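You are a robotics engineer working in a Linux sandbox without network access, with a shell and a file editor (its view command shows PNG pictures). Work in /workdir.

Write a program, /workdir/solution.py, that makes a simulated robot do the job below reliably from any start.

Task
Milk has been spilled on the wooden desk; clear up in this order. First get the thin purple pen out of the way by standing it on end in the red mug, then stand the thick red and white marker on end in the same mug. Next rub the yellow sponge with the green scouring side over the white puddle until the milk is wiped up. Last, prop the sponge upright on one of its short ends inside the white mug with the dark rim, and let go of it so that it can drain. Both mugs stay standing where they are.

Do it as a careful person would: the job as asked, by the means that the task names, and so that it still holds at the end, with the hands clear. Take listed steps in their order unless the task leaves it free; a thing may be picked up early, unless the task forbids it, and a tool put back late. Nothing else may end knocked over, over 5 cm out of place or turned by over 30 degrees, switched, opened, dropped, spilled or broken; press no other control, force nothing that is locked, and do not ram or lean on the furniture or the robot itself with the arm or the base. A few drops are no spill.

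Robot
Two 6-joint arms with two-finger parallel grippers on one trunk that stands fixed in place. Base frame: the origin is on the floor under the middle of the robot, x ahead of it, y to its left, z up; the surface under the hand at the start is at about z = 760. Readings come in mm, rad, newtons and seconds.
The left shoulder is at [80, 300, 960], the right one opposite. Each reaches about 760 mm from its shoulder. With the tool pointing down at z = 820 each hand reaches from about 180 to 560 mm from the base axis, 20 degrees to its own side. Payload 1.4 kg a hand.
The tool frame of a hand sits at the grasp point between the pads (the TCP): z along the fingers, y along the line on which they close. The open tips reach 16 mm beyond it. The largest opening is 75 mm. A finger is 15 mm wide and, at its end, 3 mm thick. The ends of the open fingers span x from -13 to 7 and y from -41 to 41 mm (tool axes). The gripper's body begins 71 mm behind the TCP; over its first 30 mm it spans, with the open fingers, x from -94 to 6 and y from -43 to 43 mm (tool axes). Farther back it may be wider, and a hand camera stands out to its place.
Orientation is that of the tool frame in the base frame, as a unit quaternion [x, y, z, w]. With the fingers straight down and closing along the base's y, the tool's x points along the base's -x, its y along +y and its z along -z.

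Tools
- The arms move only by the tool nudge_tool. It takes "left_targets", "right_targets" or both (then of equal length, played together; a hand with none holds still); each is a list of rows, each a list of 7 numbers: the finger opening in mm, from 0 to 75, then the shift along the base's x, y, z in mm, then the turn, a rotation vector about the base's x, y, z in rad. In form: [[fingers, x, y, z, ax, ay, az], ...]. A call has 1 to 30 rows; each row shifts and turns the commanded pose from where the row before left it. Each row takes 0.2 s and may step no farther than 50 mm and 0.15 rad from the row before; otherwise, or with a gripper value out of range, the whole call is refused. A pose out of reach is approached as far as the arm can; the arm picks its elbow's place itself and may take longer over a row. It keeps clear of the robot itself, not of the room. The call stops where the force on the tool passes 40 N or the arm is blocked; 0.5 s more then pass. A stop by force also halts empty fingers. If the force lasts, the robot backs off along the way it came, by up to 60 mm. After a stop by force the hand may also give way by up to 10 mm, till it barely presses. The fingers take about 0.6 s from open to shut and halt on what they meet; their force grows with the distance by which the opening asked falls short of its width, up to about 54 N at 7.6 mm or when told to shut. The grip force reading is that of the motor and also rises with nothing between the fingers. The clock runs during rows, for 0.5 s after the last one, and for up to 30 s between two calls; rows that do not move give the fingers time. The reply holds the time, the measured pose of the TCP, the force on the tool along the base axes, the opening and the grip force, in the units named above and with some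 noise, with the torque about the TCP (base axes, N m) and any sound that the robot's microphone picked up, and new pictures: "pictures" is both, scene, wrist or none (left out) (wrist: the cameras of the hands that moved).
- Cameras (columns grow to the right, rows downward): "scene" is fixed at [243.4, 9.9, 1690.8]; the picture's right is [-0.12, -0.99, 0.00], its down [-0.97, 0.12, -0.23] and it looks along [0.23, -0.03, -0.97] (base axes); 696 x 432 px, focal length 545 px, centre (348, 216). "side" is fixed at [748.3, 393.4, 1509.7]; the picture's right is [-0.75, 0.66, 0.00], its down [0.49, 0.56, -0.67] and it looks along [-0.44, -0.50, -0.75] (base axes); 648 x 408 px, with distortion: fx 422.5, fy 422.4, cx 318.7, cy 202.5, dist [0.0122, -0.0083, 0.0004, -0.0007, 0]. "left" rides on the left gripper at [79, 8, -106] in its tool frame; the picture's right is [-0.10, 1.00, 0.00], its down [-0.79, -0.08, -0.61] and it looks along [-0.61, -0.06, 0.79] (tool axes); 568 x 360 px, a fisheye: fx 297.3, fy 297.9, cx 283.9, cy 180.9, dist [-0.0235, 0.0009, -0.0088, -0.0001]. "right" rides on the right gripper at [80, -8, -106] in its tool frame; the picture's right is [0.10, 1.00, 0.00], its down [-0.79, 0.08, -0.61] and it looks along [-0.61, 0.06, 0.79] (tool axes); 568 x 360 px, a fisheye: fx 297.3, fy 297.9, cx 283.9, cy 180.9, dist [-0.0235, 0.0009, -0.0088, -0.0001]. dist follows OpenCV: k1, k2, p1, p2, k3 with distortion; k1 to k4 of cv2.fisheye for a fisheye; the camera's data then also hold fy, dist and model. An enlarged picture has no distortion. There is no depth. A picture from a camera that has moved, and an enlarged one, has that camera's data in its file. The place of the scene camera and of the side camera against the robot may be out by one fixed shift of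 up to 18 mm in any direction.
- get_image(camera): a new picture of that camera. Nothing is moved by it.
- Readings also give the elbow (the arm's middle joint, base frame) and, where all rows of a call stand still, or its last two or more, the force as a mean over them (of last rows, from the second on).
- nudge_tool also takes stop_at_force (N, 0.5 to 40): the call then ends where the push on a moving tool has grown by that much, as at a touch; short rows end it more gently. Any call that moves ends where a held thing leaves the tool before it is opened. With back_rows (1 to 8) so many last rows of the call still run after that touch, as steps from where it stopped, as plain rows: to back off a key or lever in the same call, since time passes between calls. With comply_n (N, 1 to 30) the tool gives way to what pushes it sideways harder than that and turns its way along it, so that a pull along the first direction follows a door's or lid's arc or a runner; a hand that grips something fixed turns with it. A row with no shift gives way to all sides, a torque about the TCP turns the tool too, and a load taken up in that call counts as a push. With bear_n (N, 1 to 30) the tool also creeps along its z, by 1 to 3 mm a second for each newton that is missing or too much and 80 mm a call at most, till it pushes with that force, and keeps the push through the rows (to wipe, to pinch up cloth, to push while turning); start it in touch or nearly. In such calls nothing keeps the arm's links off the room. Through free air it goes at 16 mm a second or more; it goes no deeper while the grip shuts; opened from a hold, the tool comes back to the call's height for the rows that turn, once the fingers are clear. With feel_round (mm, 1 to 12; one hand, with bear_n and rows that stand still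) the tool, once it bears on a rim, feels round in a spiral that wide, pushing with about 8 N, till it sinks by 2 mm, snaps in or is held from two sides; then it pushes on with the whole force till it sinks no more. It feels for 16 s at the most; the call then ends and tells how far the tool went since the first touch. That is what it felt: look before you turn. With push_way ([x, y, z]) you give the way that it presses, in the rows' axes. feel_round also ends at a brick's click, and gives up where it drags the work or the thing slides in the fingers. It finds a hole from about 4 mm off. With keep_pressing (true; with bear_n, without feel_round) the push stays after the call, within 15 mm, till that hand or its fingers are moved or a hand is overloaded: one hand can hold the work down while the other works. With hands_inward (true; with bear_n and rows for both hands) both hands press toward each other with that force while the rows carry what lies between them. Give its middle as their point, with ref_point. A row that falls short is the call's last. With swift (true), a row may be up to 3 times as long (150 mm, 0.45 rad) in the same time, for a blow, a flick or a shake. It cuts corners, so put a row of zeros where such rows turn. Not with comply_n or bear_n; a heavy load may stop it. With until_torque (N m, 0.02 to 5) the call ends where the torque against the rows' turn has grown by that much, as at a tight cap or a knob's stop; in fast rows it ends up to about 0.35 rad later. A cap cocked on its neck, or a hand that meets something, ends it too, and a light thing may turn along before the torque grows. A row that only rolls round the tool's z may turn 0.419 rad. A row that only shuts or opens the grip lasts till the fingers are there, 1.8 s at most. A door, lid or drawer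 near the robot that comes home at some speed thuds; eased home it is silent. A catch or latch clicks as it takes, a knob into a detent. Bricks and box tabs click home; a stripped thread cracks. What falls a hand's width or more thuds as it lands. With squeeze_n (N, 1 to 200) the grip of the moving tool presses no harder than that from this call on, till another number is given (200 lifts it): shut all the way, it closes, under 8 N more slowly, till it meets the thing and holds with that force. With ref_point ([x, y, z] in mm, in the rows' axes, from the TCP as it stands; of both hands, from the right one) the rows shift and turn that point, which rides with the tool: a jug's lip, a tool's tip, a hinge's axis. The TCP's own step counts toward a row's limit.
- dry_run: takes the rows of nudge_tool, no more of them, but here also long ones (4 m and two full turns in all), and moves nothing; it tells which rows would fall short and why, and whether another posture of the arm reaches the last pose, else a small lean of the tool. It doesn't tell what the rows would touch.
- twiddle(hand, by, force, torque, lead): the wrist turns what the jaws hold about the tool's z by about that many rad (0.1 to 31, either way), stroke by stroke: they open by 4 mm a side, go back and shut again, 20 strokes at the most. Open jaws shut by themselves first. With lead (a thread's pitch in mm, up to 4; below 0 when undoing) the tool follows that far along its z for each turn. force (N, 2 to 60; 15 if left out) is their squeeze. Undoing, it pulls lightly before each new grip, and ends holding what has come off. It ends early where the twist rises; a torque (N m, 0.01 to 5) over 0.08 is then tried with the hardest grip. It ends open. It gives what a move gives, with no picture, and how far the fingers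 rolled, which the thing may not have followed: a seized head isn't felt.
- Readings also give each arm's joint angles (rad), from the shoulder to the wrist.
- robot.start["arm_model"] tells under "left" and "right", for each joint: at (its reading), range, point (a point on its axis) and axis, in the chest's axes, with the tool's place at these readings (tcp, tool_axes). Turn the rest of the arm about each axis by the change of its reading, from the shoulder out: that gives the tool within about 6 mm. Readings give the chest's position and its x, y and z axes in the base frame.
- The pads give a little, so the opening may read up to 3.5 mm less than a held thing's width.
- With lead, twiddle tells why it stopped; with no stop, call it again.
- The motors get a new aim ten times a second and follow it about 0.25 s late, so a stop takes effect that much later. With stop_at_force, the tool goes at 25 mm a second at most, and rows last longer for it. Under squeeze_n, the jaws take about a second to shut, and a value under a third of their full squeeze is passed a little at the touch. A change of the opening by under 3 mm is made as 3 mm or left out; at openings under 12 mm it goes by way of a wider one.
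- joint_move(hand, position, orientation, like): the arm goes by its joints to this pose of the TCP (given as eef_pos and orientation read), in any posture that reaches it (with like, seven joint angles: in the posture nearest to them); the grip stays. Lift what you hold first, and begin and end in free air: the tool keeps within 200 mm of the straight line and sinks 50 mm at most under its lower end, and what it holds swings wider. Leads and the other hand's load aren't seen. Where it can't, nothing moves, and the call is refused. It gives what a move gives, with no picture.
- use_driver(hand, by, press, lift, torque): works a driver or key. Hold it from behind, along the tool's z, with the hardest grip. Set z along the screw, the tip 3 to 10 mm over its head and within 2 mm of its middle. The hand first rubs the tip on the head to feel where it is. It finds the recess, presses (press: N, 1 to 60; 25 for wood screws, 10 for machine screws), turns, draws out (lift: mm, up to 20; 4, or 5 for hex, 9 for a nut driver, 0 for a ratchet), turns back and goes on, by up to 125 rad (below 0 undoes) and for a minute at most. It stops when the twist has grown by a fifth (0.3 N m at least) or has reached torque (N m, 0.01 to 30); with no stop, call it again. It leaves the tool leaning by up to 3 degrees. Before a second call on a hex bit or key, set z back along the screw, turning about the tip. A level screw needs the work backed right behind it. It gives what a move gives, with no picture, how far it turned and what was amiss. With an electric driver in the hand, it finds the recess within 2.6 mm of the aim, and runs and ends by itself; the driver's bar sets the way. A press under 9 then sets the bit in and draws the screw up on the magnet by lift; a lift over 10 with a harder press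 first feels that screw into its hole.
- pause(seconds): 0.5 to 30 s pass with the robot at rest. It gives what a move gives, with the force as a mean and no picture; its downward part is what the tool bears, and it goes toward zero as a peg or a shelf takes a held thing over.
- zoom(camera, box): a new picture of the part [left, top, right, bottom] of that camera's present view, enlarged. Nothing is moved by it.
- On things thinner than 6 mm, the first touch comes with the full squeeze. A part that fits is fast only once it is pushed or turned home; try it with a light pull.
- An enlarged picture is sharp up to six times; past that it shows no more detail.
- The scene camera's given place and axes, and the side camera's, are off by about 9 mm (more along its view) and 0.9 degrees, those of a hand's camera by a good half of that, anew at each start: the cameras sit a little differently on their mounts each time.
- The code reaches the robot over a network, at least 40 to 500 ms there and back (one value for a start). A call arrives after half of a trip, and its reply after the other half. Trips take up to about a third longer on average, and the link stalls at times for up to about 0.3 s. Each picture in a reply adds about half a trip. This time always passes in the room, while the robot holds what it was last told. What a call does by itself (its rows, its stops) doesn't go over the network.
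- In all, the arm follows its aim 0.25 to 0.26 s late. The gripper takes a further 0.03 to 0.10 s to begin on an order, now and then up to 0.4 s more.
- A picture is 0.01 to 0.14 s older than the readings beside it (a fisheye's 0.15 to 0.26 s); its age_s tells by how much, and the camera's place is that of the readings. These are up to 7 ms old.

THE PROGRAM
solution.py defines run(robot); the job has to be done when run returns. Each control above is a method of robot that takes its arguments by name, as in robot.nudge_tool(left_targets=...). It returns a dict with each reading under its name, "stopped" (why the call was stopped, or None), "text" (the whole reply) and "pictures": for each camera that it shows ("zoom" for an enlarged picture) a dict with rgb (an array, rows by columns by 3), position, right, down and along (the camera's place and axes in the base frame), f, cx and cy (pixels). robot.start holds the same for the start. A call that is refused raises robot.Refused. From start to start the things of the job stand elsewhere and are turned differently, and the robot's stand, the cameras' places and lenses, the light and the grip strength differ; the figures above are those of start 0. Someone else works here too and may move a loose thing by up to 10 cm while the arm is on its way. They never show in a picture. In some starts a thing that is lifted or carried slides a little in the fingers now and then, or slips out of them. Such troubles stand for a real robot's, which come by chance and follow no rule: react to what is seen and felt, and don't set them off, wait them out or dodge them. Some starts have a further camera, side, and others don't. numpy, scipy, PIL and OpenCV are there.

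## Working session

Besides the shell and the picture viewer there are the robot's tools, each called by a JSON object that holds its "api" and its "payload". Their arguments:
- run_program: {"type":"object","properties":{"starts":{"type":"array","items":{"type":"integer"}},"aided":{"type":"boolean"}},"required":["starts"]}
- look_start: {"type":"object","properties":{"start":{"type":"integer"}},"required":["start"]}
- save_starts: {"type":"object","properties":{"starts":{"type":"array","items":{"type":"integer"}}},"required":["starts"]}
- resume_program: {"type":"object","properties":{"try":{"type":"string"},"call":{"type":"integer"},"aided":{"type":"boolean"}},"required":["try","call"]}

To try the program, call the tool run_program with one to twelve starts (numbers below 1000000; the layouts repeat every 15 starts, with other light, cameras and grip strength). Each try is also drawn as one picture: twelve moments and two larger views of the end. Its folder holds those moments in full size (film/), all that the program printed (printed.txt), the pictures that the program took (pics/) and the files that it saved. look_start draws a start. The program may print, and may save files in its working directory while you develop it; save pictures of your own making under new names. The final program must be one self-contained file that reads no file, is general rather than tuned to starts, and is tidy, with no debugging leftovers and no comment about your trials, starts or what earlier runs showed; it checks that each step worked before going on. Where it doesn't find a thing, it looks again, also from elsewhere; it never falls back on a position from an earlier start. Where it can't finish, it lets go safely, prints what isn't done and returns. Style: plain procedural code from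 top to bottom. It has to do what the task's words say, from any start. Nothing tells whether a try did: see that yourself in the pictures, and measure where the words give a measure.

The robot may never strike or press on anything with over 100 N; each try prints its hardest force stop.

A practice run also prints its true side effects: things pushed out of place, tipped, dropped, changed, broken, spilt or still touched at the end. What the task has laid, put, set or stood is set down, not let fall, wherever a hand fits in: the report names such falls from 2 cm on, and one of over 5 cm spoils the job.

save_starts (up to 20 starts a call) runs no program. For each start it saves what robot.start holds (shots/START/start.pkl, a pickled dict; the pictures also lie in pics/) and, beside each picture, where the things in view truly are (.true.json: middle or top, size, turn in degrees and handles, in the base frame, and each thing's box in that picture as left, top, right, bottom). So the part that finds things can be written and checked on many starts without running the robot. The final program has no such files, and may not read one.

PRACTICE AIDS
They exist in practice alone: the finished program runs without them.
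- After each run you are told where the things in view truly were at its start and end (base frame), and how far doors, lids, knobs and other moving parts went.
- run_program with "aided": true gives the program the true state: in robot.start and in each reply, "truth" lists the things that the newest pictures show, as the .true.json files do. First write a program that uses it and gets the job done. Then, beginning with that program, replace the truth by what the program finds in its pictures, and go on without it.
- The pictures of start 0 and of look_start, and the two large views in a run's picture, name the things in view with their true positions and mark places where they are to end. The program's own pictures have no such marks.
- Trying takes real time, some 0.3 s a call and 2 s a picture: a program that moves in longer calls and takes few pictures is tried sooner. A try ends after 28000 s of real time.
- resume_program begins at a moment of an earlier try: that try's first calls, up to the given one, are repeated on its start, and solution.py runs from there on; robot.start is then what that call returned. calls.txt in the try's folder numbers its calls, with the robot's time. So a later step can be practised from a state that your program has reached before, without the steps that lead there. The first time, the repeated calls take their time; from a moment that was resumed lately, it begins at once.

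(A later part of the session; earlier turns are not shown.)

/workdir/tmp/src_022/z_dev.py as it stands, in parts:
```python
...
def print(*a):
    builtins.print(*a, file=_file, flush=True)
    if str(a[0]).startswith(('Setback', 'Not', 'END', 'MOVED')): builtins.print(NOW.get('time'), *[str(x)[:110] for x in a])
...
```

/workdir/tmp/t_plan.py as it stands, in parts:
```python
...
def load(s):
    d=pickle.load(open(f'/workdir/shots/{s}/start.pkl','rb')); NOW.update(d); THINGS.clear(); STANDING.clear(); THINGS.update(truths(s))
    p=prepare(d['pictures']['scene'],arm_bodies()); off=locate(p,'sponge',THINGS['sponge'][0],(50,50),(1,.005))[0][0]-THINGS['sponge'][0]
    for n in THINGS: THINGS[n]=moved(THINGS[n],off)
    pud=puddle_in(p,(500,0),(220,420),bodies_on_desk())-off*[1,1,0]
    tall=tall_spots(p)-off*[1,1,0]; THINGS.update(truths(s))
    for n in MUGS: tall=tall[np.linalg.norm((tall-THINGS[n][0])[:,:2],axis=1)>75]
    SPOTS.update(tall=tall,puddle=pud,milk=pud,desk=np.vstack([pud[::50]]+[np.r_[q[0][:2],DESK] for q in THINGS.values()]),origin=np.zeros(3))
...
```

View /workdir/tmp/m104.png

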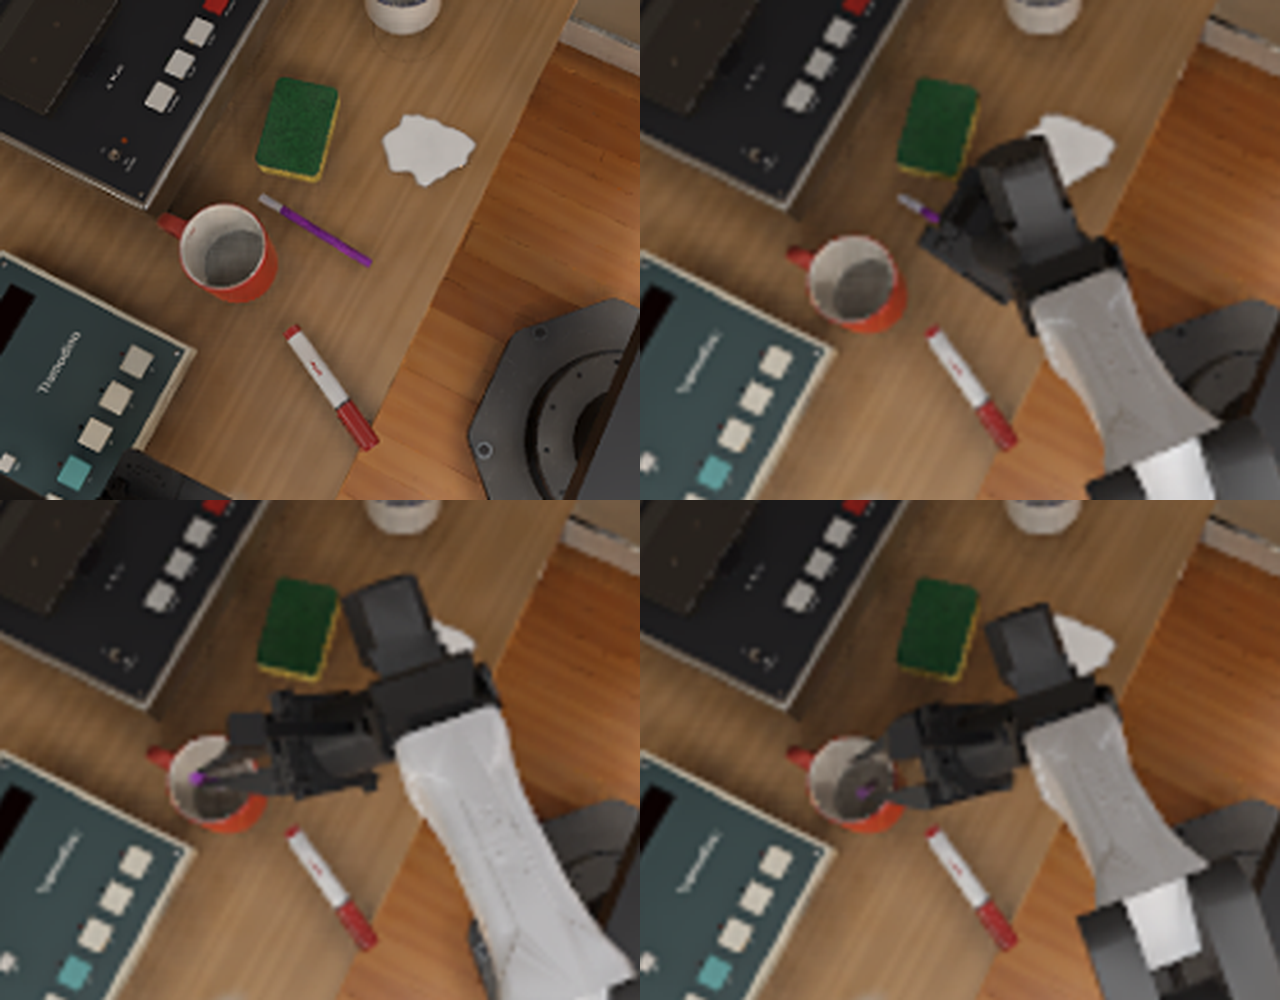

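View /workdir/tmp/ends022.png

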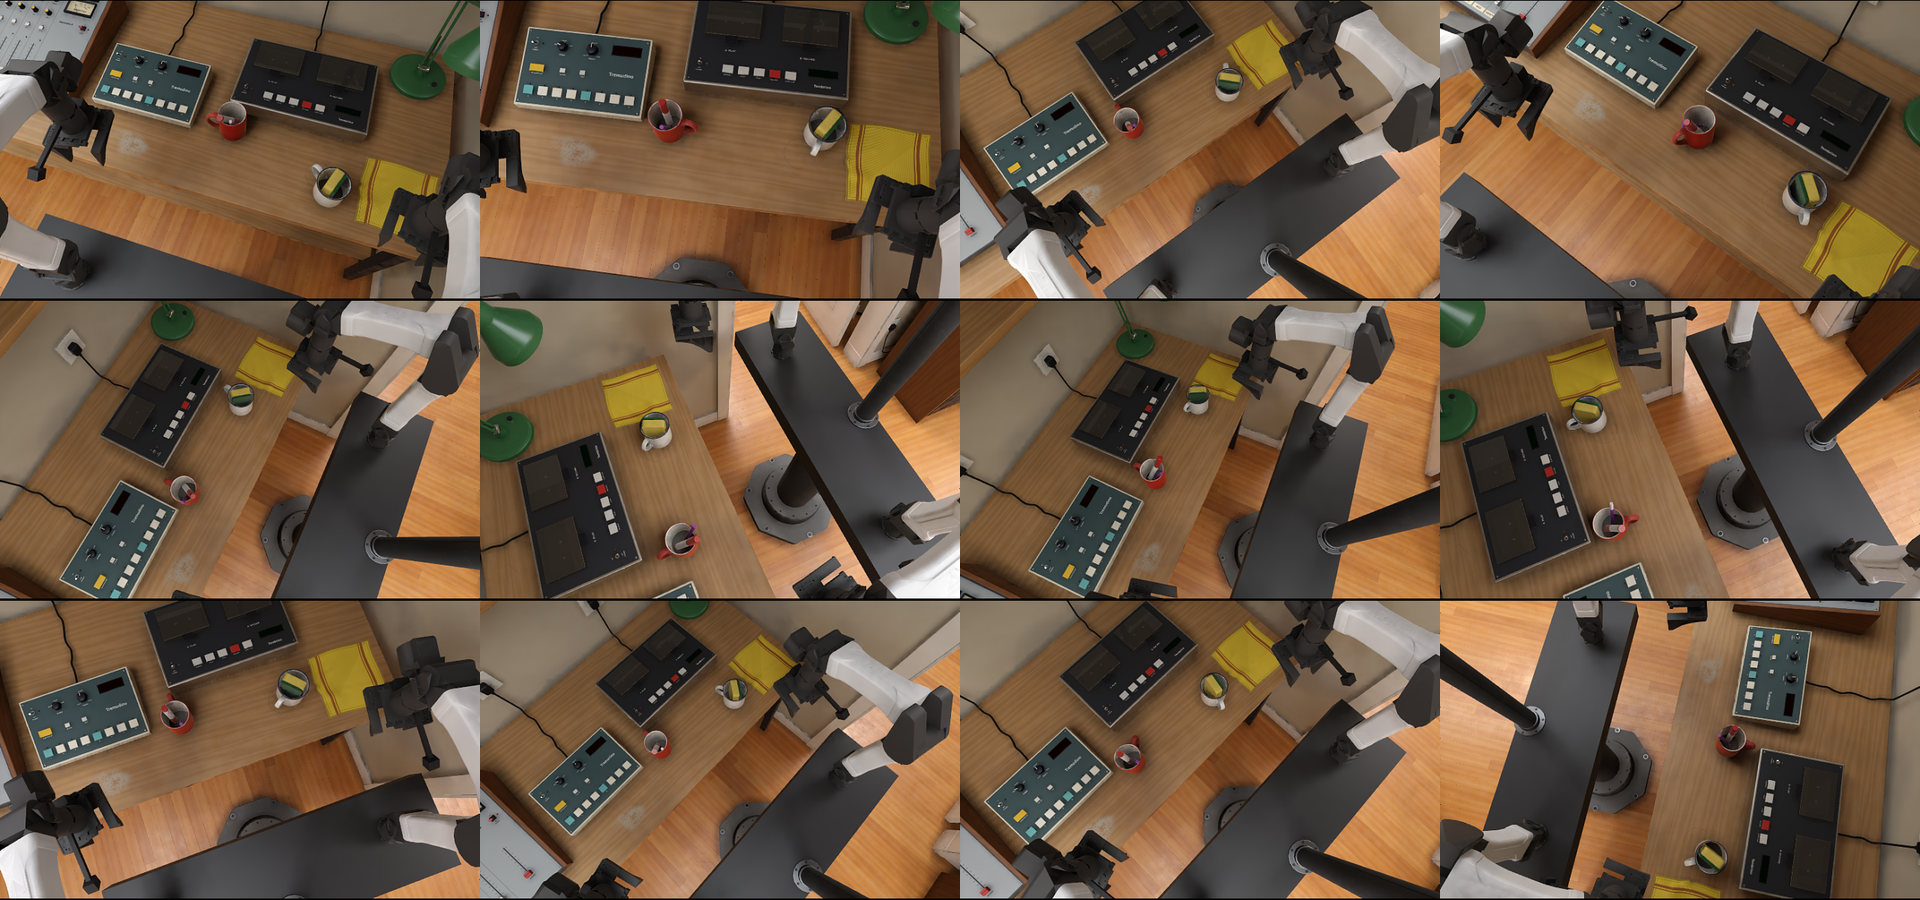

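```bash
cd /workdir; python3 - <<'E'
from PIL import Image, ImageDraw
import glob, json
out=Image.new('RGB',(4*480,3*300))
for i,s in enumerate(range(100,112)):
    f=sorted(glob.glob(f'runs/022_start{s}/film/*.png'))[0]
    out.paste(Image.open(f).resize((480,300),Image.LANCZOS),((i%4)*480,(i//4)*300))
out.save('tmp/starts022.png')
def sheet(run,names,fn,cols=4,w=480,h=304):
    rows=(len(names)+cols-1)//cols
    out=Image.new('RGB',(cols*w,rows*h))
    for i,n in enumerate(names):
        im=Image.open(n).convert('RGB'); im.thumbnail((w,h)); 
        d=ImageDraw.Draw(im); d.text((4,4),n.split('/')[-1],fill=(0,255,255))
        out.paste(im,((i%cols)*w,(i//cols)*h))
    out.save(fn)
p=sorted(glob.glob('runs/022_start104/pics/*.png'))
sheet(0,p[2:3]+p[4:15],'tmp/p104.png')
for n in p[4:15]:
    j=json.load(open(n[:-4]+'.json')); print(n.split('/')[-1], j.get('position'), j.get('time'))
E
for s in 105 108 111; do echo == $s; ls runs/022_start$s/pics | grep png | tr '\n' ' '; echo; done; grep -n "" runs/022_start105/calls.txt | sed -n 75,150p | cut -d: -f2- | tr '\n' ';'
```

```text
003_left.png [213.8, 342.3, 1066.8] None
004_right.png [213.2, -342.7, 1063.6] None
005_zoom.png [299.8, 150.7, 1723.7] None
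006_zoom.png [299.8, 150.7, 1723.7] None
008_zoom.png [299.8, 150.7, 1723.7] None
010_left.png [283.5, 33.0, 963.0] None
011_left.png [283.5, 33.0, 963.0] None
012_zoom.png [299.8, 150.7, 1723.7] None
016_left.png [309.6, 24.8, 880.3] None
019_left.png [304.0, 26.1, 840.7] None
028_left.png [298.1, 25.7, 893.6] None
== 105
000_left.png 000_right.png 000_scene.png 000_side.png 003_left.png 004_right.png 005_zoom.png 006_zoom.png 008_zoom.png 010_left.png 011_left.png 012_zoom.png 016_left.png 018_left.png 028_left.png 031_left.png 032_left.png 033_zoom.png 035_left.png 037_left.png 042_left.png 048_left.png 050_left.png 054_left.png 056_zoom.png 057_zoom.png 059_zoom.png 061_left.png 062_left.png 063_zoom.png 067_left.png 069_left.png 078_left.png 081_left.png 082_left.png 083_zoom.png 085_left.png 087_left.png 091_left.png 099_left.png 103_left.png 105_zoom.png 106_zoom.png 108_zoom.png 110_right.png 111_right.png 112_zoom.png 116_right.png 118_right.png 120_right.png 123_right.png 125_right.png 128_right.png 131_right.png 132_zoom.png 145_right.png 156_right.png 159_zoom.png 160_zoom.png 162_zoom.png 163_zoom.png 165_left.png 166_left.png 167_zoom.png 170_left.png 173_left.png 175_left.png 177_left.png 180_left.png 183_left.png 184_zoom.png 205_left.png 208_left.png 219_left.png 223_zoom.png 224_zoom.png 225_zoom.png 226_zoom.png 228_right.png 229_right.png 230_zoom.png 233_right.png 235_right.png 238_right.png 240_right.png 242_right.png 244_right.png 247_right.png 250_right.png 251_right.png 252_zoom.png 254_right.png 256_right.png 258_right.png 260_right.png 262_right.png 265_right.png 270_right.png 272_right.png 275_right.png 277_zoom.png 278_zoom.png 280_zoom.png 
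== 108
000_left.png 000_right.png 000_scene.png 000_side.png 003_left.png 004_right.png 005_zoom.png 006_zoom.png 008_zoom.png 010_left.png 011_left.png 013_zoom.png 016_left.png 019_left.png 029_left.png 032_left.png 033_left.png 034_zoom.png 036_left.png 039_left.png 041_left.png 045_left.png 052_left.png 055_left.png 059_zoom.png 060_zoom.png 061_zoom.png 064_left.png 065_left.png 066_zoom.png 069_left.png 073_zoom.png 074_zoom.png 076_zoom.png 079_left.png 080_left.png 081_zoom.png 084_left.png 087_left.png 099_left.png 102_left.png 103_left.png 104_zoom.png 106_left.png 108_left.png 113_left.png 120_left.png 122_left.png 126_left.png 128_zoom.png 129_zoom.png 130_zoom.png 133_right.png 134_right.png 135_zoom.png 138_right.png 140_right.png 143_right.png 145_right.png 147_right.png 149_right.png 153_right.png 155_right.png 156_zoom.png 180_right.png 182_right.png 192_right.png 196_zoom.png 197_zoom.png 198_zoom.png 199_zoom.png 201_right.png 202_right.png 203_zoom.png 207_right.png 209_right.png 211_right.png 213_right.png 217_right.png 219_right.png 220_right.png 221_zoom.png 223_right.png 225_right.png 227_right.png 231_right.png 235_right.png 238_right.png 241_zoom.png 242_zoom.png 243_zoom.png 
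== 111
000_left.png 000_right.png 000_scene.png 000_side.png 003_left.png 004_right.png 005_zoom.png 006_zoom.png 008_zoom.png 010_left.png 011_left.png 012_zoom.png 016_left.png 018_left.png 021_left.png 028_left.png 031_left.png 032_left.png 033_zoom.png 035_left.png 038_left.png 042_left.png 049_left.png 053_left.png 056_zoom.png 057_zoom.png 058_zoom.png 061_left.png 062_left.png 063_zoom.png 066_left.png 070_zoom.png 071_zoom.png 073_zoom.png 075_left.png 076_left.png 078_zoom.png 081_left.png 083_left.png 093_left.png 096_left.png 097_left.png 098_zoom.png 100_left.png 102_left.png 107_left.png 114_left.png 117_left.png 120_zoom.png 121_zoom.png 122_zoom.png 124_right.png 125_right.png 127_zoom.png 130_right.png 132_right.png 134_right.png 137_right.png 140_right.png 143_right.png 144_zoom.png 165_right.png 168_right.png 178_right.png 181_zoom.png 182_zoom.png 183_zoom.png 184_zoom.png 187_right.png 188_right.png 189_zoom.png 192_right.png 194_right.png 196_right.png 198_right.png 200_right.png 205_right.png 207_right.png 208_right.png 209_zoom.png 212_right.png 214_right.png 216_right.png 219_right.png 224_right.png 228_right.png 230_zoom.png 231_zoom.png 232_zoom.png 
75 82.1 s nudge_tool;76 83.3 s nudge_tool;77 83.4 s get_image;78 84.7 s nudge_tool;79 85.9 s nudge_tool;80 87.1 s nudge_tool;81 88.3 s nudge_tool;82 89.4 s nudge_tool;83 90.6 s nudge_tool;84 90.7 s get_image;85 91.8 s nudge_tool;86 93.6 s nudge_tool;87 93.7 s get_image;88 97.4 s nudge_tool;89 97.5 s zoom;90 99.8 s zoom;91 100.2 s zoom;92 103.3 s nudge_tool;93 103.4 s get_image;94 103.7 s get_image;95 103.9 s zoom;96 105.7 s nudge_tool;97 107.0 s nudge_tool;98 107.1 s get_image;99 108.6 s nudge_tool;100 108.6 s get_image;101 110.7 s nudge_tool;102 110.8 s get_image;103 112.4 s nudge_tool;104 112.5 s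 get_image;105 113.7 s nudge_tool;106 113.8 s get_image;107 116.7 s nudge_tool;108 118.3 s nudge_tool;109 118.3 s get_image;110 120.8 s nudge_tool;111 120.8 s get_image;112 121.1 s zoom;113 123.0 s nudge_tool;114 124.4 s nudge_tool;115 125.8 s nudge_tool;116 127.1 s nudge_tool;117 128.1 s nudge_tool;118 130.5 s nudge_tool;119 132.9 s nudge_tool;120 135.2 s nudge_tool;121 136.9 s nudge_tool;122 139.6 s nudge_tool;123 139.7 s get_image;124 141.7 s nudge_tool;125 143.1 s nudge_tool;126 144.5 s nudge_tool;127 145.9 s nudge_tool;128 147.2 s nudge_tool;129 148.2 s nudge_tool;130 149.2 s nudge_tool;131 151.0 s nudge_tool;132 151.1 s get_image;133 152.3 s nudge_tool;134 155.9 s nudge_tool;135 156.0 s zoom;136 158.2 s zoom;137 158.5 s zoom;138 158.7 s zoom;139 161.9 s nudge_tool;140 161.9 s get_image;141 162.3 s get_image;142 162.5 s zoom;143 164.0 s nudge_tool;144 165.2 s nudge_tool;145 165.2 s get_image;146 166.7 s nudge_tool;147 166.7 s get_image;148 168.2 s nudge_tool;149 168.3 s get_image;150 169.5 s nudge_tool;
```

```bash
cd /workdir; python3 - <<'E'
from PIL import Image, ImageDraw
import glob, json
def sheet(names,fn,cols=4,w=480,h=304):
    rows=(len(names)+cols-1)//cols
    out=Image.new('RGB',(cols*w,rows*h))
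    for i,n in enumerate(names):
        im=Image.open(n).convert('RGB'); im.thumbnail((w,h)); 
        d=ImageDraw.Draw(im); d.text((4,4),n.split('/')[1][-3:]+' '+n.split('/')[-1],fill=(0,255,255))
        out.paste(im,((i%cols)*w,(i//cols)*h))
    out.save(fn)
P=lambda s,n:f'runs/022_start{s}/pics/{n}.png'
sheet([P(108,n) for n in ['064_left','065_left','066_zoom','069_left','073_zoom']]+[P(108,'076_zoom')]+[P(111,n) for n in ['061_left','062_left','063_zoom','066_left','070_zoom','073_zoom']],'tmp/p108.png',cols=3,w=600,h=380)
sheet([P(105,n) for n in ['131_right','132_zoom','145_right','156_right','159_zoom','160_zoom','162_zoom','163_zoom','184_zoom','205_left','219_left','225_zoom']],'tmp/p105.png')
E
```

```text
(no output)
```

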